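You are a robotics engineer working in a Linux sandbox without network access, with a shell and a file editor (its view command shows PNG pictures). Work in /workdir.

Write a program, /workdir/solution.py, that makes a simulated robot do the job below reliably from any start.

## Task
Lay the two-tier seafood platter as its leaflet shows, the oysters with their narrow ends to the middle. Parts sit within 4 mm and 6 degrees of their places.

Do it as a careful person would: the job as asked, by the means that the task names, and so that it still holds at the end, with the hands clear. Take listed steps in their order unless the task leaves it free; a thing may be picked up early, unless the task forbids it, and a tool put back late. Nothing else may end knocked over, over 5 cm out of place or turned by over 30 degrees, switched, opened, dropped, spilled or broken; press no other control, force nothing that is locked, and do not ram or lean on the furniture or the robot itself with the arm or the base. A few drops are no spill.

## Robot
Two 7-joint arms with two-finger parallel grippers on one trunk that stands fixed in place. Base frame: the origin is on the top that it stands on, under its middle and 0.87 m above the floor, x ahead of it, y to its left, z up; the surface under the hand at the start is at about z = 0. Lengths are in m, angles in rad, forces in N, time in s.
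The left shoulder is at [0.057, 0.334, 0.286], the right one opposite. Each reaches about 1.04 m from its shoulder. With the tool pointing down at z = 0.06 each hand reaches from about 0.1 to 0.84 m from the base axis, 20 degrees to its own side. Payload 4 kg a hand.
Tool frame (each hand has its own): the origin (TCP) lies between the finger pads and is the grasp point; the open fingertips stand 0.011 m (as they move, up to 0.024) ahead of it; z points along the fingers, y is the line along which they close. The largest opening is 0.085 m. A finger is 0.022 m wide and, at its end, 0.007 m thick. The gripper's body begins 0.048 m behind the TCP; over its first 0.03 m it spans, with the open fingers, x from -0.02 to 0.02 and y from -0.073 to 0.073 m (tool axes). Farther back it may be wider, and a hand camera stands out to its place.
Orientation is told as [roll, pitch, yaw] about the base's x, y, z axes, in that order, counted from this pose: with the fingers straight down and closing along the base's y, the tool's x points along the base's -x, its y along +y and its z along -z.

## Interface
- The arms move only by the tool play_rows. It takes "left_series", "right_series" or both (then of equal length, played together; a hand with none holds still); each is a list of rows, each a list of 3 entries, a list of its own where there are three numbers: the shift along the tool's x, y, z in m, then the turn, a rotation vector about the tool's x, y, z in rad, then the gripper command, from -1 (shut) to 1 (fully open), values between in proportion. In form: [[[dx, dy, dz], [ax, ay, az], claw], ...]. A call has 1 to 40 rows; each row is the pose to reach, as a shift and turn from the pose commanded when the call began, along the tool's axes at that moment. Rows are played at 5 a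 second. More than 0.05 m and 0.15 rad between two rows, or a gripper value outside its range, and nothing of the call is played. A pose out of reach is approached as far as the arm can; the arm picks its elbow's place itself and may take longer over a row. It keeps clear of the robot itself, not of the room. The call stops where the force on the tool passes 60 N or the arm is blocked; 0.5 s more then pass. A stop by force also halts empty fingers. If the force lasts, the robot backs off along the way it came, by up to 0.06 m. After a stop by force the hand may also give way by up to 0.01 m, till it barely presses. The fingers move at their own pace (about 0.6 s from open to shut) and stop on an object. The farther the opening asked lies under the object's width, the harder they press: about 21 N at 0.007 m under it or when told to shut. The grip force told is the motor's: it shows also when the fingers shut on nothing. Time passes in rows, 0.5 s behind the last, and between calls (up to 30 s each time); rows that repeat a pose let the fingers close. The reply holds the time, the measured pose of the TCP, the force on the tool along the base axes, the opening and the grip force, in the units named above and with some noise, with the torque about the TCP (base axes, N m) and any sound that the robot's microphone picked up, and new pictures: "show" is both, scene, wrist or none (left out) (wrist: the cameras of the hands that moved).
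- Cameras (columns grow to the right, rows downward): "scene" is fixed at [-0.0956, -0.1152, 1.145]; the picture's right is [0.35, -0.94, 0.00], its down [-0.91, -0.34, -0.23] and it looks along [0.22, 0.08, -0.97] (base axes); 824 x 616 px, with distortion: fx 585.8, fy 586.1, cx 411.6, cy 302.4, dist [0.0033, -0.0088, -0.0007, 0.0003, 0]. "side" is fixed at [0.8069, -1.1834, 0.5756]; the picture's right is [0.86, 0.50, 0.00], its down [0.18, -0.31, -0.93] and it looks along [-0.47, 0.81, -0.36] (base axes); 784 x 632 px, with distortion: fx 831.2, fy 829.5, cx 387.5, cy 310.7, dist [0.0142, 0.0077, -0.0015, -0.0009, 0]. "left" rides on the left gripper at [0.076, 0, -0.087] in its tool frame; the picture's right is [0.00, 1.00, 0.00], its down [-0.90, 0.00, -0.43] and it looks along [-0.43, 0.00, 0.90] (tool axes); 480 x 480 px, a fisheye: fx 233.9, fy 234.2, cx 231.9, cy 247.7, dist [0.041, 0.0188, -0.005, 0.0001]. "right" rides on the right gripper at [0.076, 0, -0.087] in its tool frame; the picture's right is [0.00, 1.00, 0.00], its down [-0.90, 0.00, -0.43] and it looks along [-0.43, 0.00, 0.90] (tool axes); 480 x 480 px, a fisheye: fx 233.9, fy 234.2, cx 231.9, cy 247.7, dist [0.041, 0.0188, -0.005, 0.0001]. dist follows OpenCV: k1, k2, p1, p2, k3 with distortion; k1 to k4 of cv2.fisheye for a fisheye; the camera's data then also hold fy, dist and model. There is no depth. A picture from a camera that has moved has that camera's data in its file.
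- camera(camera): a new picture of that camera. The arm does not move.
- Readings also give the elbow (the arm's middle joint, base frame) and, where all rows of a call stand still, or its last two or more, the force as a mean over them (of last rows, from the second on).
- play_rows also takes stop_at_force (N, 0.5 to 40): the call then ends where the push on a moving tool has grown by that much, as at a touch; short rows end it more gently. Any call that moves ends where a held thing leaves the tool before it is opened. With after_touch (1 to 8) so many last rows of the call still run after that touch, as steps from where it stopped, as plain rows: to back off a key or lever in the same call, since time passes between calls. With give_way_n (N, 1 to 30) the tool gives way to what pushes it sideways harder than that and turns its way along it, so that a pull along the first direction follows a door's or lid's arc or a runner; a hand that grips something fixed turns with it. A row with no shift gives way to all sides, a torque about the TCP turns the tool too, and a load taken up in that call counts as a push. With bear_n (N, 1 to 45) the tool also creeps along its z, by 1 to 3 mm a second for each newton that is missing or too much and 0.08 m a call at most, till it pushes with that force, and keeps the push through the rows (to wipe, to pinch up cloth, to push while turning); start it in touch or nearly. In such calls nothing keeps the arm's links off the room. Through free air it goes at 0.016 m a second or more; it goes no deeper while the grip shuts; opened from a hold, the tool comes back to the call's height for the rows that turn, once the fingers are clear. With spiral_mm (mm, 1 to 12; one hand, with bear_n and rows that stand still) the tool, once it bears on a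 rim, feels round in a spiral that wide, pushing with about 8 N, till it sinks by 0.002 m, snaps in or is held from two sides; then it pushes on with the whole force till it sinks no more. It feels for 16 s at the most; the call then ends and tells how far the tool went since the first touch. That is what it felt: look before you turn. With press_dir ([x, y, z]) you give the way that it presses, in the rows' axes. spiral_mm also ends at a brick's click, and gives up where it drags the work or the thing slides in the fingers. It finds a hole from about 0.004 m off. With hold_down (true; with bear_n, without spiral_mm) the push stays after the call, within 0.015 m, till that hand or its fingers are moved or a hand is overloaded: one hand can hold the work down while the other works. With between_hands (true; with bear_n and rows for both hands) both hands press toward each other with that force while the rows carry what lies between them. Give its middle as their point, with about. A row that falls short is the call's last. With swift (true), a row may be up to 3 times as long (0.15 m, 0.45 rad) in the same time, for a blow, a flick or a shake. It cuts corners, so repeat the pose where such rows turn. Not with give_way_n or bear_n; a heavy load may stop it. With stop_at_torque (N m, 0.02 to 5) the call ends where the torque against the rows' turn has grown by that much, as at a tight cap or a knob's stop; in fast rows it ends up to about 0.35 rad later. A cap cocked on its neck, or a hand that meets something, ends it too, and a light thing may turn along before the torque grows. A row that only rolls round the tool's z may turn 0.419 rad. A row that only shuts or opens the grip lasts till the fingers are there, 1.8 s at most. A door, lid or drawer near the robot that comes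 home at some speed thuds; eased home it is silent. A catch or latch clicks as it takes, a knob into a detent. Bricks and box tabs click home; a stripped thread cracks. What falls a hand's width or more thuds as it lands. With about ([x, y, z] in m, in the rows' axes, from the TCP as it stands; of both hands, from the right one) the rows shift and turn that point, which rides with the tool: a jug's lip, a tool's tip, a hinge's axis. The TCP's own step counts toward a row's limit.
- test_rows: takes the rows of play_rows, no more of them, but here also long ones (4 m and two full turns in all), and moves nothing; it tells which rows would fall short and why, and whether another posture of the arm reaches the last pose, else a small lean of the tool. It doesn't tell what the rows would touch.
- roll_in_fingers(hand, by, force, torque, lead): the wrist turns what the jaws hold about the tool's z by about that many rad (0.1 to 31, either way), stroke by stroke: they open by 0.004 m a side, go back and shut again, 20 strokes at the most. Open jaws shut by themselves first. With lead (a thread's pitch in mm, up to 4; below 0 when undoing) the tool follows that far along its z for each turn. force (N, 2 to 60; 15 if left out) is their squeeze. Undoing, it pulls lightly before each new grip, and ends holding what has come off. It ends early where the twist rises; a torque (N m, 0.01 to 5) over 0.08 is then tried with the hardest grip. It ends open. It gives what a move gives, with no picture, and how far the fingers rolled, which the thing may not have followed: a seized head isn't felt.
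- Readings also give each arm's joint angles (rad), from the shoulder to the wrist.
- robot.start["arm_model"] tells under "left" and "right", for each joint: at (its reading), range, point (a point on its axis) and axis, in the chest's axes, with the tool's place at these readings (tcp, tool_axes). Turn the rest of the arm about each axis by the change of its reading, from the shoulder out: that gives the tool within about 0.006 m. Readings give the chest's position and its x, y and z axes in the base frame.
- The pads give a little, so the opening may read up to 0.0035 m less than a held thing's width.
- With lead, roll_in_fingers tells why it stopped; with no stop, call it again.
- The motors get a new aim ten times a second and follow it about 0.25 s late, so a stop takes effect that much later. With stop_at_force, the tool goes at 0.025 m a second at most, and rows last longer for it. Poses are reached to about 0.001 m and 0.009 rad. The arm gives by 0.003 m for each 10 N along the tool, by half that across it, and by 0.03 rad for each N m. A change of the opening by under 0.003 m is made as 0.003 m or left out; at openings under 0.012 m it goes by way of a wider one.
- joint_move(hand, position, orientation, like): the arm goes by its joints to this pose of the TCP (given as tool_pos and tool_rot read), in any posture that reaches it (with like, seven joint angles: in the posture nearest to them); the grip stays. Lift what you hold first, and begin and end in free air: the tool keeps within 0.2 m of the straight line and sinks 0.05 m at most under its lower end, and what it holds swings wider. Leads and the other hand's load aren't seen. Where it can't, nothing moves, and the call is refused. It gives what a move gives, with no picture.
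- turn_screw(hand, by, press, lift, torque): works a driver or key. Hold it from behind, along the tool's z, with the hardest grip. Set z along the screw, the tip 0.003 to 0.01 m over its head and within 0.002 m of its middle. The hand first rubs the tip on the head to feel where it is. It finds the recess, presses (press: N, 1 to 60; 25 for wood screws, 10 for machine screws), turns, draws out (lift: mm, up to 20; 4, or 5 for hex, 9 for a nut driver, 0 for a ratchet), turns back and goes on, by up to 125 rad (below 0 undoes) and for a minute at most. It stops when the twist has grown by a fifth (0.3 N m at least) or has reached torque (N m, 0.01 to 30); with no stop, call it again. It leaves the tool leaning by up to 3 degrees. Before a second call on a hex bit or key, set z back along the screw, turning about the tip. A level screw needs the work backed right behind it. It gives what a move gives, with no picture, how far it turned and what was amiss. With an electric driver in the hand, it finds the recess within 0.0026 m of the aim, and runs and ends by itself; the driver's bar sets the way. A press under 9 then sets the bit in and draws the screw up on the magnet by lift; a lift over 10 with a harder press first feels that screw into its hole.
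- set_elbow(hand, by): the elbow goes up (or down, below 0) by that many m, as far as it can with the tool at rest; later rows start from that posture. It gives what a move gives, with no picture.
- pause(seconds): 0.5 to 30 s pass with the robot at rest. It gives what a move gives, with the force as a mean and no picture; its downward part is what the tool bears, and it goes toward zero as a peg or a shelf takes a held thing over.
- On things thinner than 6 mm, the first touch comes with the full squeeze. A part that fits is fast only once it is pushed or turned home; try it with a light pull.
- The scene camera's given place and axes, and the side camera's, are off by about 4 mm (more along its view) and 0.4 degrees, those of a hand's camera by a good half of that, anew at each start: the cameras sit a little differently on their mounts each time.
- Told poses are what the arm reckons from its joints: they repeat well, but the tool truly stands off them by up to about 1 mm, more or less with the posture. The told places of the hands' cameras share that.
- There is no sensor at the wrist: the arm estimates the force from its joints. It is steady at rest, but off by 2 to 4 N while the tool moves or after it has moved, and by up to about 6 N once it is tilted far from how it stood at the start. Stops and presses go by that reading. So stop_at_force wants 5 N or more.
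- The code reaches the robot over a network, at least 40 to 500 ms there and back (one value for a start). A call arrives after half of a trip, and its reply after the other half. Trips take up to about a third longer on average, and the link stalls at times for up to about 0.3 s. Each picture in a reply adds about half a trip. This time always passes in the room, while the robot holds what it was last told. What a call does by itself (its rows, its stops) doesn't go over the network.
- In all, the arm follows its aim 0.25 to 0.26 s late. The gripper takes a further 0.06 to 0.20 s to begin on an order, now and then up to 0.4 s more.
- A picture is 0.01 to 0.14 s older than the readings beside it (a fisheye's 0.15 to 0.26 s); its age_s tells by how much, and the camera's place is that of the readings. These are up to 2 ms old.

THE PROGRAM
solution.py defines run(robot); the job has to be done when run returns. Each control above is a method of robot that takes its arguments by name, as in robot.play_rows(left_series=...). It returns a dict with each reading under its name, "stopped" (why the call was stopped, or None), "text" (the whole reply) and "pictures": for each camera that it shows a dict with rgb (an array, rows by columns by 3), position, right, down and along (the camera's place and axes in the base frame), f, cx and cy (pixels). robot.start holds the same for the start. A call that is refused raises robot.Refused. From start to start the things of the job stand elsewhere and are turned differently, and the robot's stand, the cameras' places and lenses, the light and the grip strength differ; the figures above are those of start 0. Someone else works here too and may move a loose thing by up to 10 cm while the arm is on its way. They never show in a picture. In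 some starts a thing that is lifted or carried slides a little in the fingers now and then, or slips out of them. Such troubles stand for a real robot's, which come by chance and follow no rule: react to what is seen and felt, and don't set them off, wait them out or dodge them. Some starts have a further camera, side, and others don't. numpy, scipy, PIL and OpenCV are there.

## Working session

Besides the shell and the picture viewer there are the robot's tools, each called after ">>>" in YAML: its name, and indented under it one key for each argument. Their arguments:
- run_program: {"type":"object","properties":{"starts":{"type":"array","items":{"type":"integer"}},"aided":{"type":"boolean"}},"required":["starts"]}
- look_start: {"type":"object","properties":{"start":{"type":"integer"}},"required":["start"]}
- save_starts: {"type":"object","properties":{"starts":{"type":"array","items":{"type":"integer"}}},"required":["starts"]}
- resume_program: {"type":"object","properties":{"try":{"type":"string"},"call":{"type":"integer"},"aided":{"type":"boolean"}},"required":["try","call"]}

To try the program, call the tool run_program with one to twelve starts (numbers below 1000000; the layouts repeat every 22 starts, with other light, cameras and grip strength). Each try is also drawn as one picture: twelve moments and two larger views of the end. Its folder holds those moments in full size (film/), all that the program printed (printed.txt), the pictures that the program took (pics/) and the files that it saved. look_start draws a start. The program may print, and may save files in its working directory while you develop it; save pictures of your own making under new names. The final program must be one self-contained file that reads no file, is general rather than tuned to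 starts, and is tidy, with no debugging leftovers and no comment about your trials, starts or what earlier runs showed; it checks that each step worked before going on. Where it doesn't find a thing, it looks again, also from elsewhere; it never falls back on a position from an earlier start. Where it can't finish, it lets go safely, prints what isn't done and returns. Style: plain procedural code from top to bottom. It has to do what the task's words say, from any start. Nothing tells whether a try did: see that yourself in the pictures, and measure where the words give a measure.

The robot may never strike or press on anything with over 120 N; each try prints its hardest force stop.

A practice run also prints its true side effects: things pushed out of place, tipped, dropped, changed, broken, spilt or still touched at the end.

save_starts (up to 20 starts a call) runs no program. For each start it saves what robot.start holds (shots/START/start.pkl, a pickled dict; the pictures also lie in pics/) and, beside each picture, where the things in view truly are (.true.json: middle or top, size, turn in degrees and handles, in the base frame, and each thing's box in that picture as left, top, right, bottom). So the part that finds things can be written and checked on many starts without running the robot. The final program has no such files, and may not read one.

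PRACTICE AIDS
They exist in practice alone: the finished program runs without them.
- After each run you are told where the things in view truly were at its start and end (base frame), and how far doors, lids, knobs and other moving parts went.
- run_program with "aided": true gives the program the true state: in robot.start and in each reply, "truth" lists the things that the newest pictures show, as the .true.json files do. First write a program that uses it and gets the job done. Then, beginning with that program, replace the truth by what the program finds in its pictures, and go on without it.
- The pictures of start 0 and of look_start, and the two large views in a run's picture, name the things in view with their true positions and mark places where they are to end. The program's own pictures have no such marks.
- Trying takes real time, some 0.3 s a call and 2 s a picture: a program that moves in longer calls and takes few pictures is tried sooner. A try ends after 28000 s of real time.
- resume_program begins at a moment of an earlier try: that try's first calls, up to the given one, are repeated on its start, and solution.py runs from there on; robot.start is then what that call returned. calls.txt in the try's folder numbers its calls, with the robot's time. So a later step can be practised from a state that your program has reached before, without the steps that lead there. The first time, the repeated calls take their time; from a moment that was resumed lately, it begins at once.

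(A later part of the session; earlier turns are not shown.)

```bash
cd /workdir && ls . src dev tmp runs && cat mk.sh && wc -l src/* dev/* && cat src/a_head.py src/b_cam.py
```

```text
.:
__pycache__
dev
mk.sh
pics
runs
shots
solution.py
src
start0
tmp

dev:
aided.py
all.py
base.py
ex1.py
ex2.py
ex3.py
kin.py
mot.py
tl.py
trace.py

runs:
003_start10
004_start9
005_start11
006_start11
006_start18
007_start0
007_start9
008_start10
008_start11
008_start18
008_start5

src:
a_head.py
b_cam.py
b_dmarks.py
b_fit.py
c_plan.py
d_move.py
e_look.py
f_main.py

tmp:
Z.npy
a.png
c1.py
c2.py
c3.py
col.py
corr.pkl
f1.py
f2.py
g1.py
items.pkl
k.py
l1.py
l2.py
leaf.npy
m0.png
m1.py
m12.png
m18.png
m2.py
m3.py
m4.py
m5.py
m6.png
m6.py
mont.py
o.py
o1
o2
pl.py
pl8.py
s0.pkl
s1.pkl
s1.py
s2.py
sock.pkl
st.py
t1.py
v1.py
v2.py
v3.py
v4.py
v5.py
v6.py
cd /workdir; cat src/a_head.py src/b_cam.py src/b_dmarks.py src/b_fit.py src/c_plan.py src/d_move.py src/e_look.py src/f_main.py "$@" > solution.py; python3 -m py_compile solution.py && wc -l solution.py
  123 src/a_head.py
   88 src/b_cam.py
   65 src/b_dmarks.py
   58 src/b_fit.py
  331 src/c_plan.py
  118 src/d_move.py
  201 src/e_look.py
  187 src/f_main.py
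  110 dev/aided.py
    2 dev/all.py
   44 dev/base.py
   26 dev/ex1.py
   37 dev/ex2.py
   23 dev/ex3.py
   20 dev/kin.py
   26 dev/mot.py
   58 dev/tl.py
   39 dev/trace.py
 1556 total
"""Lay the two-tier seafood platter in the order of its leaflet.

Lengths are in metres and angles in radians. A pose is a 4 x 4 matrix in the
base frame. A part's own frame has its origin in the middle of its underside.
A stance is a tool pose with level jaws, written as [x, y, z, yaw, pitch].
"""
from dataclasses import dataclass
from types import SimpleNamespace

import cv2
import numpy as np
from scipy.spatial.transform import Rotation

HANDS = ("right", "left")
UP = np.array([0.0, 0.0, 1.0])
ROUND = 24

# radius, height: the part's size; folds: how many turns of it look the same;
# width: the opening when it is held; squeeze: the opening asked for then;
# grip_z: the height at which the pads meet it; tip_z: how low the fingertips
# may reach beside it; start_z, laid_z: how high it stands before and after.
KINDS = {
    "lemon": SimpleNamespace(radius=0.025, height=0.028, folds=ROUND, hand="right", width=0.047,
                             squeeze=0.0425, grip_z=0.026, tip_z=0.012, start_z=0, laid_z=0.016),
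    "pot": SimpleNamespace(radius=0.024, height=0.031, folds=ROUND, hand="right", width=0.047,
                           squeeze=0.042, grip_z=0.024, tip_z=0.012, start_z=0, laid_z=0.016),
    "oyster": SimpleNamespace(radius=0.040, height=0.020, folds=1, hand="left", width=0.048,
                              squeeze=0.043, grip_z=0.017, tip_z=0.010, start_z=0.004, laid_z=0.016),
    "stand": SimpleNamespace(radius=0.051, height=0.100, folds=4, hand="right", width=0.007,
                             squeeze=0, grip_z=0.095, tip_z=0.074, start_z=0, laid_z=0.016),
    "dish": SimpleNamespace(radius=0.078, height=0.034, folds=ROUND, hand="right", width=0.004,
                            squeeze=0, grip_z=0.028, tip_z=0.019, start_z=0, laid_z=0.106),
    "urchin": SimpleNamespace(radius=0.024, height=0.027, folds=5, hand="left", width=0.045,
                              squeeze=0.041, grip_z=0.014, tip_z=0.006, start_z=0.004, laid_z=0.124),
}
PLATTER_RADIUS, PLATTER_RIM_Z = 0.1643, 0.031
HOLLOW_Z, RIDGE_Z = 0.016, 0.024
SOCKET_RADIUS, SOCKET_Z = 0.0075, 0.034
LEG_CIRCLE = 0.048
LEG_ANGLES = np.radians([45, 135, 225, 315])
SOCKETS = np.array([[LEG_CIRCLE * np.cos(at), LEG_CIRCLE * np.sin(at), SOCKET_Z] for at in LEG_ANGLES])

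# The leaflet's steps, each a list of places: kind, bearing in degrees (0 is
# away from the robot, 90 is to its left) and distance from the platter's middle.
LEAFLET = [
    [("lemon", 54, 0.112), ("lemon", 234, 0.112), ("pot", 90, 0.112), ("pot", 270, 0.112)],
    [("oyster", bearing, 0.112) for bearing in (18, 126, 162, 198, 306, 342)],
    [("stand", 0, 0.0)],
    [("dish", 0, 0.0)],
    [("urchin", bearing, 0.042) for bearing in (60, 180, 300)],
]


@dataclass(eq=False)
class Part:
    """A part as last seen; place is its entry in the leaflet once it lies there."""
    kind: str
    pose: np.ndarray
    place: tuple = None


class Trouble(Exception):
    """A step did not go as planned and has to be begun afresh."""


# ---------------------------------------------------------------- geometry

def wrap(angle, period=2 * np.pi):
    return (angle + period / 2) % period - period / 2


def make_pose(position=(0, 0, 0), turn=(0, 0, 0)):
    pose = np.tile(np.eye(4), np.shape(position)[:-1] + (1, 1))
    pose[..., :3, :3] = Rotation.from_rotvec(turn).as_matrix()
    pose[..., :3, 3] = position
    return pose


def shifted(pose, shift):
    return make_pose(shift) @ pose


def yaw_of(pose):
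    return np.arctan2(pose[1, 0], pose[0, 0])


def tilt_of(pose):
    return np.arccos(np.clip(pose[2, 2], -1, 1))


def apart(a, b):
    """The horizontal distance between two poses."""
    return np.linalg.norm(a[:2, 3] - b[:2, 3])


def transform(pose, points):
    return points @ np.swapaxes(pose[..., :3, :3], -1, -2) + pose[..., None, :3, 3]


def polar(radius, angle, z):
    return np.stack(np.broadcast_arrays(radius * np.cos(angle), radius * np.sin(angle), z), -1)


def circle(radius, z, count):
    return polar(radius, np.arange(count) * 2 * np.pi / count, z)


def stance_pose(stance):
    stance = np.asarray(stance, float)
    turns = Rotation.from_euler("ZY", stance[..., 3:].reshape(-1, 2)).as_matrix()
    pose = np.zeros(stance.shape[:-1] + (4, 4))
    pose[..., :3, :3] = turns.reshape(stance.shape[:-1] + (3, 3)) * [-1, 1, -1]
    pose[..., :3, 3] = stance[..., :3]
    pose[..., 3, 3] = 1
    return pose


def at_height(stance, z):
    stance = np.array(stance, float)
    stance[..., 2] = z
    return stance


# ----------------------------------------------------------------- cameras

# Colours as (log of red over green, log of green over blue), with their spreads.
COLOURS = {"yellow": (0.11, 0.72, 0.15, 0.38), "pink": (0.30, 0.0, 0.16, 0.15),
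           "orange": (0.58, 0.52, 0.22, 0.30), "beige": (0.07, 0.20, 0.09, 0.12),
           "brass": (0.25, 0.90, 0.25, 0.55)}


def project(view, points):
    x, y, z = np.moveaxis((points - view.pose[:3, 3]) @ view.pose[:3, :3], -1, 0).astype(np.float32)
    if view.fisheye:
        k1, k2, k3, k4 = view.dist
        radius = np.sqrt(x * x + y * y) + 1e-9
        angle = np.minimum(np.arctan2(radius, z), 1.6)
        square = angle * angle
        scale = angle * (1 + square * (k1 + square * (k2 + square * (k3 + square * k4)))) / radius
        u, v = x * scale, y * scale
    else:
        k1, k2, p1, p2, k3 = view.dist
        x, y = np.clip([x, y] / np.maximum(z, 1e-3), -1.3, 1.3)
        square = x * x + y * y
        scale = 1 + square * (k1 + square * (k2 + square * k3))
        u = x * scale + 2 * p1 * x * y + p2 * (square + 2 * x * x)
        v = y * scale + 2 * p2 * x * y + p1 * (square + 2 * y * y)
    return np.stack([u * view.focal[0] + view.centre[0], v * view.focal[1] + view.centre[1]], -1)


def sample(image, pixels):
    flat = pixels.reshape(-1, pixels.shape[-2], 2).astype(np.float32)
    values = cv2.remap(image, flat, None, cv2.INTER_LINEAR)
    return values.reshape(pixels.shape[:-1] + image.shape[2:])


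def blur(image, sigma):
    return cv2.GaussianBlur(image, (0, 0), sigma)


def free_pixels(view, tool, opening):
    """Where a hand's picture shows the room rather than its own gripper or the lens's edge."""
    mask = np.zeros(view.rgb.shape[:2], np.uint8)
    lens = project(view, transform(view.pose, circle(np.sin(1.08), np.cos(1.08), 48)))
    cv2.fillPoly(mask, [lens.round().astype(np.int32)], 1)
    half, tip = opening / 2, tip_reach(opening)
    side = np.array([[0.02, 0.55 * half, -0.055], [-0.011, half, tip - 0.04], [-0.011, half, tip],
                     [0.011, half, tip], [0.011, half + 0.008, tip], [0.011, half + 0.015, tip - 0.021],
                     [0.011, half + 0.016, tip - 0.038], [0.011, half + 0.03, tip - 0.042],
                     [0.02, 0.07, -0.07], [0.02, 0.12, -0.14], [0.02, 0.02, -0.2]])
    gripper = project(view, transform(tool, np.vstack([side[::-1], side * [1, -1, 1]])))
    cv2.fillPoly(mask, [gripper.round().astype(np.int32)], 0)
    return cv2.erode(mask, np.ones((7, 7))).astype(np.float32)


def find_features(rgb, free):
    """Maps of colours, of directed steps in light and hue, of edges and of graininess."""
    level = rgb.mean(2)
    grey = np.median(rgb[(free > 0) & (level >= np.median(level[free > 0]))], 0)
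    light = blur(rgb, 0.7) / grey + 0.04
    slopes = np.stack(np.gradient(light, axis=(1, 0)), 2) * (free / blur(light.mean(2), 6))[..., None, None]
    features = {"level": np.tanh(np.log(light[..., 0])) * free}
    for name, mix in (("light", [0.5, 0.4, 0.1]), ("warm", [0.7, 0.3, -1]), ("red", [2, -2, 0])):
        slope = slopes @ np.float32(mix)
        features[name] = slope / np.sqrt(3.5 * blur((slope ** 2).sum(2), 4) + 0.018 ** 2)[..., None]
    across, down = slopes[:, :, 0], slopes[:, :, 1]
    edges = np.dstack([(across ** 2 - down ** 2).mean(2), (2 * across * down).mean(2)])
    energy = (across ** 2 + down ** 2).mean(2)
    features["edge"] = edges / (0.5 * energy + 1.5 * blur(energy, 3) + 0.01 ** 2)[..., None]
    grain = blur(energy, 2) - np.linalg.norm(blur(edges, 2), axis=2)
    features["grain"] = grain / (grain + 0.015 ** 2)
    hues = -np.diff(np.log(light))
    for name, (red, green, red_spread, green_spread) in COLOURS.items():
        off = (hues - np.float32([red, green])) / np.float32([red_spread, green_spread])
        features[name] = free / (1 + (off ** 2).sum(2) ** 2)
    return features


def make_view(picture, correction, tool=None, opening=0):
    """A picture's features with its camera's pose, corrected by what is known of the mount."""
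    axes = np.array([picture["right"], picture["down"], picture["along"]]).T
    told = make_pose(picture["position"], Rotation.from_matrix(axes).as_rotvec())
    view = SimpleNamespace(told=told, pose=told @ correction, rgb=picture["rgb"].astype(np.float32),
                           fisheye=picture["model"] == "fisheye", dist=[float(k) for k in picture["dist"]],
                           focal=[float(picture["f"]), float(picture["fy"])],
                           centre=[float(picture["cx"]), float(picture["cy"])])
    view.free = np.ones_like(view.rgb[..., 0]) if tool is None else free_pixels(view, tool, opening)
    view.features = find_features(view.rgb, view.free)
    return view
```

```bash
cd /workdir && cat src/b_dmarks.py src/b_fit.py
```

```text
# ---------------------------------------------------- what things look like

def loop(radius, z, count=36):
    return polar(radius, np.linspace(0, 2 * np.pi, count + 1), z)


def shell_line(length, width, z, waves=13, depth=0.032):
    angle = np.linspace(0, 2 * np.pi, 53)
    line = polar(1 + depth * np.cos(waves * angle), angle, 1) * [length, width, z]
    line[:, 1] *= 1 + 0.28 * np.cos(angle)
    return line


def facing(radius, eyes, count=36):
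    """Which pieces of an upright round wall turn their outside to the eye."""
    return eyes[:, 0] @ polar(1, (np.arange(count) + 0.5) * 2 * np.pi / count, 0).T > radius


def leg_line(angle, eyes):
    foot = polar(LEG_CIRCLE, angle, 0)
    aside = np.cross(eyes - foot, UP)
    aside *= 0.0025 / np.linalg.norm(aside, axis=-1, keepdims=True)
    axis = foot + np.outer(np.linspace(0, 0.08, 9), UP)
    return np.concatenate([axis[::-1] + aside, axis - aside], 1)


def marks(kind, eyes):
    """Lines on a thing as (feature, weight, points); the first two look the same at any turn.

    A directed feature counts as positive where it rises towards the inside of its line.
    """
    if kind == "lemon":
        return [("yellow", 0.4, loop(0.013, 0.028, 12)), ("warm", 0.35, loop(0.0253, 0.028)),
                ("warm", 0.35, loop(0.0191, 0.028)), ("warm", -0.25, loop(0.0229, 0.028))]
    if kind == "pot":
        return [("pink", 0.35, loop(0.013, 0.029, 12)), ("red", 0.35, loop(0.0205, 0.0285)),
                ("light", -0.6, loop(0.0214, 0.031)), ("orange", -0.4, loop(0.006, 0.029, 12))]
    if kind == "urchin":
        star = loop(0.0131 * abs(np.cos(np.linspace(0, 5 * np.pi, 81))) ** 0.7, 0.025, 80)
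        return [("orange", 0.35, loop(0.006, 0.025, 12)), ("warm", 0.2, loop(0.013, 0.025)), ("light", 0.8, star)]
    if kind == "oyster":
        return [("beige", 0.25, loop(0.009, 0.018, 12)), ("beige", -0.15, loop(0.04, 0.018, 24)),
                ("light", 0.4, shell_line(0.0252, 0.0135, 0.017)), ("light", -0.45, shell_line(0.029, 0.0165, 0.016)),
                ("light", 0.2, shell_line(0.0359, 0.0203, 0.0195, 9, -0.031))]
    if kind == "dish":
        return [("grain", 0.2, loop(np.linspace(0.04, 0.065, 13), 0.018, 12)),
                ("edge", 0.55, loop(0.0757, 0.034, 60)), ("edge", 0.45, loop(0.0783, 0.034, 60)),
                ("edge", 0.3 * ~facing(0.0755, eyes), loop(0.0755, 0.017)),
                ("edge", 0.3 * facing(0.0782, eyes), loop(0.0772, 0.014))]
    if kind == "stand":
        return [("edge", 0.4, loop(0.0452, 0.1)), ("edge", 0.35, loop(0.0512, 0.1)),
                ("edge", 0.3 * ~facing(0.045, eyes), loop(0.045, 0.088)),
                ("edge", 0.3 * facing(0.051, eyes), loop(0.0512, 0.088)),
                *(("edge", 0.15, leg_line(angle, eyes)) for angle in LEG_ANGLES)]
    socket = [("brass", 0.3, loop(0.005, 0, 8)), ("warm", 0.4, loop(SOCKET_RADIUS, 0, 20)),
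              ("light", -0.5, loop(0.0058, 0, 20))]
    if kind == "socket":
        return socket
    ridges = np.cos(10 * (np.arange(60) + 0.5) * np.pi / 30)
    return [("grain", 0.2, loop(0.14, RIDGE_Z)), ("brass", 0.5, loop(LEG_CIRCLE, SOCKET_Z)),
            ("edge", 0.15, loop(0.158, PLATTER_RIM_Z, 90)), ("edge", 0.15, loop(PLATTER_RADIUS, PLATTER_RIM_Z, 90)),
            ("level", 0.4 * ridges, loop(0.13, RIDGE_Z, 60)),
            *((feature, weight / 6, line + at) for at in SOCKETS for feature, weight, line in socket)]


def agreement(view, kind, poses, count=None):
    """How well a picture shows a thing at each of the poses."""
    eyes = transform(np.linalg.inv(poses), view.pose[None, :3, 3])
    total = np.zeros(len(poses))
    for feature, weight, line in marks(kind, eyes)[:count]:
        pixels = project(view, transform(poses, line))
        values = sample(view.features[feature], (pixels[:, 1:] + pixels[:, :-1]) / 2)
        if values.ndim == 3:
            normal = np.diff(pixels, axis=1).view(np.complex64)[..., 0] * -1j
            normal = (normal / (abs(normal) + 1e-6)) ** (2 if feature == "edge" else 1)
            values = values[..., 0] * normal.real + values[..., 1] * normal.imag
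        total += (weight * values).mean(1)
    return total


def fit(views, kind, pose, limits, pivot=None, draws=600):
    """The pose near the given one that agrees best with the views, and its score.

    The limits bound the shift along, and the turn about, the three axes of the
    pivot frame. The search is a differential evolution.
    """
    pivot = make_pose(pose[:3, 3]) if pivot is None else pivot

    def poses_of(shares):
        return pivot @ make_pose(*np.hsplit(shares * limits, 2)) @ np.linalg.inv(pivot) @ pose

    def scores_of(shares):
        poses = poses_of(shares)
        return np.mean([agreement(view, kind, poses) for view in views], 0) - 0.015 * (shares ** 2).sum(1)

    random = np.random.default_rng(0)
    swarm = random.uniform(-1, 1, (draws, 6)) * np.sign(limits) * random.choice([0.2, 0.5, 1, 1], (draws, 1))
    scores = scores_of(swarm)
    keep = np.argsort(-scores)[:60]
    swarm, scores = swarm[keep], scores[keep]
    for _ in range(8 * np.count_nonzero(limits)):
        leaders = swarm[random.choice(np.argsort(-scores)[:12], 60)]
        trials = swarm + 0.6 * (leaders - swarm + random.permutation(swarm) - random.permutation(swarm))
        trials = np.clip(trials, -1, 1)
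        gains = scores_of(trials)
        better = gains > scores
        swarm[better], scores[better] = trials[better], gains[better]
    return poses_of(swarm)[np.argmax(scores)], scores.max()


def flat_limits(kind, shift, turn=np.pi):
    """Bounds for the fit of a thing that stands upright at a known height."""
    folds = KINDS[kind].folds if kind in KINDS else 2
    return [shift, shift, 0, 0, 0, 0 if folds == ROUND else min(turn, 1.1 * np.pi / folds)]


def candidates(view, kind, grid):
    """The spots of a grid where a thing of this kind is most likely to stand."""
    rough = np.array([agreement(view, kind, make_pose(row), 2) for row in grid], np.float32)
    peaks = (rough == cv2.dilate(rough, np.ones((13, 13)))) & (rough > (0.1 if kind == "oyster" else 0.2))
    return make_pose(grid[peaks])[np.argsort(-rough[peaks])[:10 if kind == "oyster" else 4]]
```

```bash
cd /workdir && cat src/c_plan.py src/d_move.py
```

```text
# -------------------------------------------------------------- kinematics

WRIST_BACK = 0.309
HAND_BALLS = np.array([
    [0, 0, 0, 0.025], [0, 0.03, -0.005, 0.018], [0, -0.03, -0.005, 0.018],
    [0, 0.048, -0.06, 0.028], [0, -0.048, -0.06, 0.028], [0.076, 0, -0.095, 0.025],
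    [0.04, 0, -0.16, 0.042], [0, 0, -0.11, 0.042], [0, 0, -0.17, 0.046],
    [0, 0, -0.24, 0.046], [0, 0, -WRIST_BACK, 0.055]])
MAST = [([0, 0, 0], [0, 0, 0.06], 0.05), ([-0.08, 0, 0.105], [0.062, 0, 0.105], 0.028),
        ([0, 0, 0.11], [-0.2, 0, 0.9], 0.025), ([-0.15, -0.06, 0.85], [-0.15, 0.06, 0.85], 0.08)]


def read_arm(start, hand):
    model = start["arm_model"][hand]
    chest = make_pose(start["chest position"])
    chest[:3, :3] = np.array(start["chest axes"]).T
    tool = make_pose(model["tcp"], Rotation.from_matrix(np.array(model["tool_axes"]).T).as_rotvec())
    axes = np.array(model["axis"]) @ chest[:3, :3].T
    points = transform(chest, np.array(model["point"]))
    return SimpleNamespace(at=np.array(model["at"]), limits=np.array(model["range"]),
                           axes=axes / np.linalg.norm(axes, axis=1, keepdims=True), points=points,
                           tool=chest @ tool, shoulder=np.r_[points[0, :2], points[1, 2]])


def forward(arm, joints):
    """Tool poses, joint places and joint axes for rows of joint angles."""
    moved = np.tile(np.eye(4), (len(joints), 1, 1))
    step = moved.copy()
    points, axes = [], []
    for point, axis, angle in zip(arm.points, arm.axes, (joints - arm.at).T):
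        points.append(moved[:, :3, :3] @ point + moved[:, :3, 3])
        axes.append(moved[:, :3, :3] @ axis)
        step[:, :3, :3] = Rotation.from_rotvec(angle[:, None] * axis).as_matrix()
        step[:, :3, 3] = point - step[:, :3, :3] @ point
        moved = moved @ step
    return moved @ arm.tool, np.stack(points, 1), np.stack(axes, 1)


def follow(arm, joints, poses, rounds=3):
    """Reach the poses with the least joint motion; also tell what error is left."""
    for _ in range(rounds):
        tool, points, axes = forward(arm, joints)
        turn = Rotation.from_matrix(poses[:, :3, :3] @ tool[:, :3, :3].transpose(0, 2, 1))
        error = np.c_[poses[:, :3, 3] - tool[:, :3, 3], 0.3 * turn.as_rotvec()]
        slopes = np.concatenate([np.cross(axes, tool[:, None, :3, 3] - points), 0.3 * axes], 2)
        normal = slopes.transpose(0, 2, 1) @ slopes + 1e-5 * np.eye(6)
        change = (slopes @ np.linalg.solve(normal, error[..., None]))[..., 0]
        joints = joints + change / np.maximum(1, np.abs(change).max(1, keepdims=True) / 0.6)
    return joints, np.linalg.norm(error, axis=1)


def wrist_of(stances):
    return stances[..., :3] - WRIST_BACK * stance_pose(stances)[..., :3, 2]


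def postures(arm, stances, swing):
    """Elbow-up joint angles for the stances, with the elbow swung aside by about swing."""
    offset = wrist_of(stances) - arm.shoulder
    bearing = np.arctan2(offset[:, 1], offset[:, 0])
    signs = np.sign(forward(arm, np.zeros((1, 7)))[2][0].sum(1))
    joints = np.tile([0, 0.7, 0, 1.8, 0, 0.7, 0.0], (len(stances), 1))
    joints[:, 0], joints[:, 2] = bearing + swing, -1.2 * swing
    tool = forward(arm, joints * signs)[0]
    joints[:, 6] = np.arctan2(-tool[:, 0, 1], tool[:, 1, 1]) - stances[:, 3]
    joints, error = follow(arm, joints * signs, stance_pose(stances), 10)
    return wrap(joints), error


def joint_room(arm, joints):
    room = np.minimum(joints - arm.limits[:, 0], arm.limits[:, 1] - joints)
    return (room * [1, 1, 1, 3, 1, 1, 1]).min(1)


# --------------------------------------------------------------- clearance

def other(hand):
    return "left" if hand == "right" else "right"


def joints_now(job, hand):
    return np.array(job.now[hand + "_joint angles"])


def ball_room(job, hand, centres, radii):
    """Free room between balls on an arm and the robot's body or the edge of the work area."""
    tool, points, _ = forward(job.arms[other(hand)], joints_now(job, other(hand))[None])
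    shoulder, elbow, wrist = points[0, [1, 3, 5]]
    rods = MAST + [(arm.shoulder * [1, 1, 0], arm.shoulder, 0.048) for arm in job.arms.values()]
    rods += [(shoulder, elbow, 0.08), (elbow, wrist, 0.08), (wrist, tool[0, :3, 3], 0.11)]
    room = np.full(centres.shape[:-1], np.inf)
    for a, b, radius in rods:
        along = np.subtract(b, a)
        share = np.clip((centres - a) @ along / (along @ along), 0, 1)
        room = np.minimum(room, np.linalg.norm(centres - a - share[..., None] * along, axis=-1) - radius)
    x, y, z = np.moveaxis(centres, -1, 0)
    middle = job.platter[:3, 3]
    spots = np.array([middle] + [part.pose[:3, 3] for part in job.parts])
    wall = max(middle[1] + 0.56, spots[:, 1].max() + 0.09) - y
    clutter = np.maximum(y - min(middle[1] - 0.62, spots[:, 1].min() - 0.1), z - 0.33)
    leaflet = np.max([0.87 * (middle[0] + 0.175 - x) + 0.5 * z, z - 0.3, abs(y - middle[1]) - 0.29], 0)
    leaflet = np.maximum(leaflet, np.where(abs(y - middle[1]) > 0.15, leaflet + 0.02, leaflet))
    return (np.min([room, wall, clutter, leaflet], 0) - radii).min(-1)


def arm_room(job, hand, joints):
    tool, points, _ = forward(job.arms[hand], joints)
    links = [points[:, 2], points[:, 3], (points[:, 3] + points[:, 4]) / 2, points[:, 4]]
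    centres = np.concatenate([transform(tool, HAND_BALLS[:, :3]), np.stack(links, 1)], 1)
    return ball_room(job, hand, centres, np.r_[HAND_BALLS[:, 3], 0.045, 0.06, 0.05, 0.045])


def body_points(kind):
    """Points on the surface of a part, in its own frame."""
    size = KINDS[kind]
    if kind == "oyster":
        return np.vstack([circle(1, 0.018, 24) * [0.04, 0.024, 1], circle(0.01, 0.02, 4)])
    if kind == "stand":
        legs = [polar(LEG_CIRCLE, LEG_ANGLES, z) for z in np.arange(0, 0.09, 0.012)]
        return np.vstack(legs + [circle(size.radius, size.height, 32)])
    if kind == "dish":
        return np.vstack([circle(size.radius, size.height, 64), circle(size.radius, 0.012, 32)])
    return np.vstack([circle(size.radius, size.height, 16), circle(size.radius, size.height / 2, 16),
                      circle(size.radius / 2, size.height, 6)])


def obstacles(job, without=None):
    platter = [circle(PLATTER_RADIUS, PLATTER_RIM_Z, 120), polar(LEG_CIRCLE, LEG_ANGLES, SOCKET_Z)]
    parts = [transform(part.pose, body_points(part.kind)) for part in job.parts if part is not without]
    return np.vstack([transform(job.platter, np.vstack(platter))] + parts)


def safe_height(job):
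    return max(0.2, obstacles(job)[:, 2].max() + 0.09)


def tip_reach(opening):
    """How far the fingertips stand ahead of the TCP at this opening."""
    return 0.024 - 0.013 * (max(opening - 0.01, 0) / 0.075) ** 2.2


def hand_room(stances, opening, points):
    """Free room between the hand at each stance and the points or the counter."""
    half, tip = opening / 2, tip_reach(opening)
    boxes = np.array([
        [[-0.011, half - 0.008, tip - 0.04], [0.011, half + 0.007, tip]],
        [[-0.011, half - 0.008, tip - 0.04], [0.011, half + 0.013, tip - 0.02]],
        [[-0.019, -1, -0.048], [0.019, min(half + 0.04, 0.075), tip - 0.039]],
        [[-0.02, -1, -0.1], [0.02, 0.075, -0.048]],
        [[-0.04, -1, -0.3], [0.04, 0.045, -0.078]],
        [[0.04, -1, -0.12], [0.097, 0.018, -0.074]],
        [[0, -1, -0.18], [0.075, 0.047, -0.14]]])
    poses = stance_pose(stances)
    local = transform(np.linalg.inv(poses), points).astype(np.float32)
    local[..., 1] = np.abs(local[..., 1])
    room = np.full(len(stances), 0.1)
    for low, high in boxes.astype(np.float32):
        gap = np.linalg.norm(local - np.clip(local, low, high), axis=-1)
        corners = np.array([[low[0], 0, high[2]], [high[0], 0, high[2]]])
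        above = transform(poses, corners)[..., 2].min(1) + (0.01 if high[2] > 0 else -0.004)
        room = np.min([room, gap.min(1, initial=0.1), above], 0)
    return room


# ---------------------------------------------------------------- planning

def squeeze_cost(room, least, plenty):
    """Nothing where there is plenty of room, rising as it shrinks, endless under the least."""
    return np.where(room < least, np.inf, np.clip((plenty - room) / (plenty - least), 0, 1) ** 2)


def stance_cost(job, hand, stances, opening, points):
    reach = np.linalg.norm(wrist_of(stances) - job.arms[hand].shoulder, axis=1)
    balls = transform(stance_pose(stances), HAND_BALLS[:, :3])
    cost = squeeze_cost(reach, 0.252, 0.28) + squeeze_cost(-reach, -0.71, -0.66)
    cost += 2 * squeeze_cost(ball_room(job, hand, balls, HAND_BALLS[:, 3]), 0.005, 0.045)
    able = np.isfinite(cost)
    if able.any():
        near = points[np.linalg.norm(points[:, :2] - stances[:, :2].mean(0), axis=1) < 0.25]
        cost[able] += 2 * squeeze_cost(hand_room(stances[able], opening, near), 0.001, 0.015)
    return cost


def posture_cost(job, hand, joints, error):
    cost = squeeze_cost(joint_room(job.arms[hand], joints), 0.08, 0.35)
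    cost += squeeze_cost(arm_room(job, hand, joints), 0.003, 0.04)
    return np.where(error < 0.01, cost, np.inf)


def grips(kind):
    """The stances at which an upright part can be held, in its own frame."""
    size = KINDS[kind]
    if kind == "stand":
        holds = [(LEG_CIRCLE, at, at + side) for at in (33.75, 56.25) for side in (-90, 90)]
    elif kind == "dish":
        holds = [(size.radius - 0.002, 0, side) for side in (-90, 90)]
    elif kind == "oyster":
        holds = [(0.006, 0, yaw) for yaw in (0, 180)]
    else:
        holds = [(0, 0, yaw) for yaw in np.arange(0, 360 / size.folds, 18)]
    stances = []
    for pitch in np.radians([0, 8, -8, 15, -15, 21, -21, 27, -27, 33, -33, 39, -39, 45, 51]):
        edge = 0.012 * np.sin(pitch) if kind in ("oyster", "dish", "urchin") else 0
        depth = (size.grip_z - size.tip_z - (0.011 - abs(edge)) * abs(np.sin(pitch))) / np.cos(pitch)
        pad = np.array([-edge, 0, tip_reach(size.width) - depth])
        for radius, bearing, yaw in holds:
            stance = np.r_[polar(radius, np.radians(bearing), size.grip_z), np.radians(yaw), pitch]
            stance[:3] -= stance_pose(stance)[:3, :3] @ pad
            stances.append(stance)
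    return np.array(stances)


def grip_stances(pose, stances, turn=0.0):
    """Stances given in an upright part's frame, once it is turned and put at the pose."""
    yaw = yaw_of(pose) + turn
    placed = transform(make_pose(pose[:3, 3], yaw * UP), stances[:, :3])
    return np.c_[placed, stances[:, 3] + yaw, stances[:, 4]]


def carry_way(arm, starts, ends):
    """Stances from start to end that lead the wrist in a bow round the shoulder."""
    share = np.linspace(0, 1, 11)[:, None]
    way = starts + share[..., None] * (ends - starts)
    first, last = [(wrist_of(s) - arm.shoulder) @ [1, 1j, 0] for s in (starts, ends)]
    radius = abs(first + share * (last - first))
    radius += np.maximum(0.38 - radius, 0) * np.sin(np.pi * share)
    bearing = np.angle(first) + share * (np.angle(last) - np.angle(first))
    way[..., :2] += (polar(radius, bearing, 0) + arm.shoulder - wrist_of(way))[..., :2]
    return way


def plan_move(job, part, picks, places, pairs, hands=HANDS):
    """The best ways of carrying a part, for (pick, place) pairs of stances, best first."""
    size = KINDS[part.kind]
    points = obstacles(job, part)
    plans = []
    for hand in sorted(hands, key=lambda name: name != size.hand):
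        extra = 1.5 * (hand != size.hand)
        if plans and min(plan.cost for plan in plans) < extra + 1:
            break
        arm = job.arms[hand]
        pick_cost = stance_cost(job, hand, picks, size.width + 0.016, points)
        pick_cost += 2 * np.abs(picks[:, 4]) + 2 * np.maximum(-picks[:, 4], 0) + extra
        place_cost = stance_cost(job, hand, places, size.width + 0.01, points)
        i, j = np.tile(pairs, (2, 1)).T
        turn = wrap(places[j, 3] - picks[i, 3])
        turn[len(pairs):] -= np.copysign(2 * np.pi, turn[len(pairs):])
        rough = pick_cost[i] + place_cost[j] + 0.1 * np.abs(turn) ** 1.5
        order = np.argsort(rough)[:min(np.isfinite(rough).sum(), 900)]
        for begin in range(0, len(order), 60):
            if plans and min(plan.cost for plan in plans) < rough[order[begin]] + 0.7:
                break
            k = np.repeat(order[begin:begin + 60], 3)
            swing = np.tile([0, 0.6, -0.6], len(k) // 3)
            starts, ends = picks[i[k]], places[j[k]]
            ends[:, 3] = starts[:, 3] + turn[k]
            level = np.maximum(starts[:, 2], ends[:, 2]) + 0.05
            way = carry_way(arm, at_height(starts, level), at_height(ends, level))
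            joints, error = postures(arm, starts, swing)
            above, above_error = follow(arm, joints, stance_pose(at_height(starts, safe_height(job))), 6)
            cost = np.maximum(posture_cost(job, hand, joints, error), posture_cost(job, hand, above, above_error))
            for stances in [*way, ends, at_height(ends, safe_height(job))]:
                joints, error = follow(arm, joints, stance_pose(stances), 4)
                cost = np.maximum(cost, posture_cost(job, hand, joints, error))
            cost += rough[k] + 0.2 * np.abs(swing)
            plans += [SimpleNamespace(hand=hand, cost=cost[n], pick=starts[n], place=ends[n],
                                      index=j[k[n]], joints=above[n])
                      for n in np.flatnonzero(np.isfinite(cost))]
    return sorted(plans, key=lambda plan: plan.cost)


def plan_upright(job, part, goals, hands=HANDS):
    """Plans that take an upright part to one of the goal poses."""
    folds = KINDS[part.kind].folds
    turns = np.arange(folds) * 2 * np.pi / folds
    held = grips(part.kind)
    picks = np.vstack([grip_stances(part.pose, held, turn) for turn in turns])
    places = np.vstack([grip_stances(goal, held, turn) for goal in goals for turn in turns])
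    same_grip = np.subtract.outer(np.arange(len(picks)), np.arange(len(places))) % len(held) == 0
    plans = plan_move(job, part, picks, places, np.argwhere(same_grip), hands)
    for plan in plans:
        plan.goal = plan.index // (folds * len(held))
    return plans


def goal_pose(job, place):
    kind, bearing, distance = place
    yaw = {"oyster": np.radians(bearing), "urchin": -np.pi / 2}.get(kind, 0)
    return job.platter @ make_pose(polar(distance, np.radians(bearing), KINDS[kind].laid_z), yaw * UP)


def turn_between(kind, old, new):
    folds = KINDS[kind].folds
    return 0 if folds == ROUND else wrap(yaw_of(new) - yaw_of(old), 2 * np.pi / folds)


def carried_along(stance, kind, old, new, height):
    """The stance that has the same hold on a part at a new pose as this one has at the old.

    As the jaws stay level, this is exact only for the part's axis at the given height.
    """
    lean = np.cross(old[:3, 2], new[:3, 2]) @ stance_pose(stance)[:3, 1]
    moved = stance + [0, 0, 0, turn_between(kind, old, new), np.arcsin(lean)]
    carried = stance_pose(moved) @ np.linalg.inv(stance_pose(stance)) @ old
    moved[:3] += (new - carried)[:3] @ [0, 0, height, 1]
    return moved


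def carry_poses(job, part, plan):
    """Tool poses from above the pick to above the place, just clear of what stands below."""
    way = carry_way(job.arms[plan.hand], plan.pick[None], plan.place[None])[:, 0]
    points = obstacles(job, part)
    span = 0.07 + 2 * KINDS[part.kind].radius + 0.08 * np.abs(way[:, 4:])
    near = np.linalg.norm(points[:, :2] - way[:, None, :2], axis=2) < span
    floor = np.where(near, points[:, 2], 0.02).max(1) + 0.015
    lowest = transform(part.pose, np.vstack([body_points(part.kind), 0 * UP]))[:, 2].min()
    return stance_pose(at_height(way, floor + plan.pick[2] - lowest))


def view_stances(target, distance, yaws, pitches):
    """Stances from which a hand's camera sees the target above the fingers."""
    stances = np.array([[*target, yaw, pitch] for yaw in yaws for pitch in pitches])
    sight = np.array([0.076, 0, -0.087]) + distance * np.array([-0.34, 0, 0.94])
    stances[:, :3] -= stance_pose(stances)[:, :3, :3] @ sight
    return stances


def park_stance(job, hand):
    side = 0.38 if hand == "left" else -0.38
    return np.array([0.42, job.platter[1, 3] + side, 0.3, np.sign(side) * 1.0, 0])


# ------------------------------------------------------------------ motion

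def tool_now(job, hand):
    pose = make_pose(job.now[hand + "_tool_pos"])
    pose[:3, :3] = Rotation.from_euler("xyz", job.now[hand + "_tool_rot"]).as_matrix() * [-1, 1, -1]
    return job.offset[hand] @ pose


def difference(a, b):
    """The shift and the turn, in a's axes, that lead from pose a to pose b."""
    change = np.linalg.inv(a) @ b
    return change[:3, 3], Rotation.from_matrix(change[:3, :3]).as_rotvec()


def as_rows(job, hand, origin, poses):
    claw = float(np.clip(2 * job.opening[hand] / 0.085 - 1, -1, 1))
    return [[*(entry.tolist() for entry in difference(origin, pose)), claw] for pose in poses]


def eased(way, step):
    """Poses a row apart along the way, with a soft start and a soft end."""
    legs = [difference(a, b) for a, b in zip(way, way[1:])]
    ends = np.cumsum([0] + [max(np.linalg.norm(shift) / step, np.linalg.norm(turn) / 0.13, 1e-6)
                            for shift, turn in legs])
    count = int(np.ceil(ends[-1])) + 3
    speed = np.minimum(np.minimum(np.arange(count) + 1, count - np.arange(count)) / 4, 1)
    poses = []
    for at in np.interp(np.cumsum(speed) / speed.sum() * ends[-1], ends, np.arange(len(ends))):
        leg = min(int(at), len(legs) - 1)
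        poses.append(way[leg] @ make_pose(*(np.array(legs[leg]) * (at - leg))))
    return poses


def glide(job, hand, way, step=0.03, **options):
    """Move the tool through the poses and let it settle; return why it stopped early, if it did."""
    origin = tool_now(job, hand)
    poses = eased([origin, *way], step) + [way[-1]] * 2
    for begin in range(0, len(poses), 40):
        rows = as_rows(job, hand, origin, poses[begin:begin + 40])
        job.now = job.robot.play_rows(**{hand + "_series": rows}, **options)
        if job.now["stopped"]:
            break
        origin = poses[begin + len(rows) - 1]
    return job.now["stopped"]


def arrive(job, hand, way, step=0.03, **options):
    for poses in (way, way[-1:]):
        stopped = glide(job, hand, poses, step, **options)
        shift, turn = map(np.linalg.norm, difference(tool_now(job, hand), way[-1]))
        if stopped or shift > 0.02:
            break
        if shift < 0.002 and turn < 0.025:
            return
    raise Trouble(stopped or f"the {hand} hand fell short")


def in_reach(job, hand, way):
    rows = as_rows(job, hand, tool_now(job, hand), way)
    return "would fall short" not in job.robot.test_rows(**{hand + "_series": rows})["text"]


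def set_fingers(job, hand, opening):
    job.opening[hand] = opening
    job.now = job.robot.play_rows(**{hand + "_series": as_rows(job, hand, np.eye(4), [np.eye(4)] * 3)})
    return job.now[hand + "_opening"]


def rise(job, hand):
    tool = tool_now(job, hand)
    if tool[2, 3] < safe_height(job) - 0.005:
        glide(job, hand, [shifted(tool, (safe_height(job) - tool[2, 3]) * UP)])


def route_room(job, hand, route):
    joints = np.vstack([np.linspace(a, b, 16) for a, b in zip(route, route[1:])])
    heights = forward(job.arms[hand], joints)[0][:, 2, 3]
    return min(arm_room(job, hand, joints).min(), heights.min() - safe_height(job) + 0.06)


def swing_to(job, hand, joints):
    """Take the empty hand to a posture, high above the things on the counter."""
    rise(job, hand)
    arm, now = job.arms[hand], joints_now(job, hand)
    home = postures(arm, park_stance(job, hand)[None], 0)[0][0]
    stops = [[], [np.r_[home[:6], (now[6] + joints[6]) / 2]],
             [np.r_[home[:6], now[6]], np.r_[home[:6], joints[6]]]]
    route = max(stops, key=lambda via: min(route_room(job, hand, [now, *via, joints]), 0.01))
    for posture in route + [joints]:
        tool = forward(arm, posture[None])[0][0]
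        angles = Rotation.from_matrix(tool[:3, :3] * [-1, 1, -1]).as_euler("xyz")
        try:
            job.now = job.robot.joint_move(hand=hand, position=tool[:3, 3].tolist(),
                                           orientation=angles.tolist(), like=posture.tolist())
        except job.robot.Refused as refusal:
            raise Trouble(str(refusal))
        if job.now["stopped"]:
            raise Trouble(job.now["stopped"])


def swing_to_any(job, hand, stances):
    """Go to whichever of the stances is easiest to take up."""
    swing = np.tile([0, 0.6, -0.6], len(stances))
    joints, error = postures(job.arms[hand], np.repeat(stances, 3, 0), swing)
    cost = posture_cost(job, hand, joints, error) + 0.2 * np.abs(swing)
    cost += 0.05 * np.abs(joints - joints_now(job, hand)).max(1)
    if not np.isfinite(cost).any():
        raise Trouble(f"the {hand} arm has no posture for that place")
    swing_to(job, hand, joints[np.argmin(cost)])
    return stances[np.argmin(cost) // 3]


def park(job, hand):
    stance = park_stance(job, hand)
    if np.linalg.norm(tool_now(job, hand)[:3, 3] - stance[:3]) > 0.02:
        swing_to_any(job, hand, stance + np.outer([0, -0.4, 0.4], [0, 0, 0, 1, 0]))
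```

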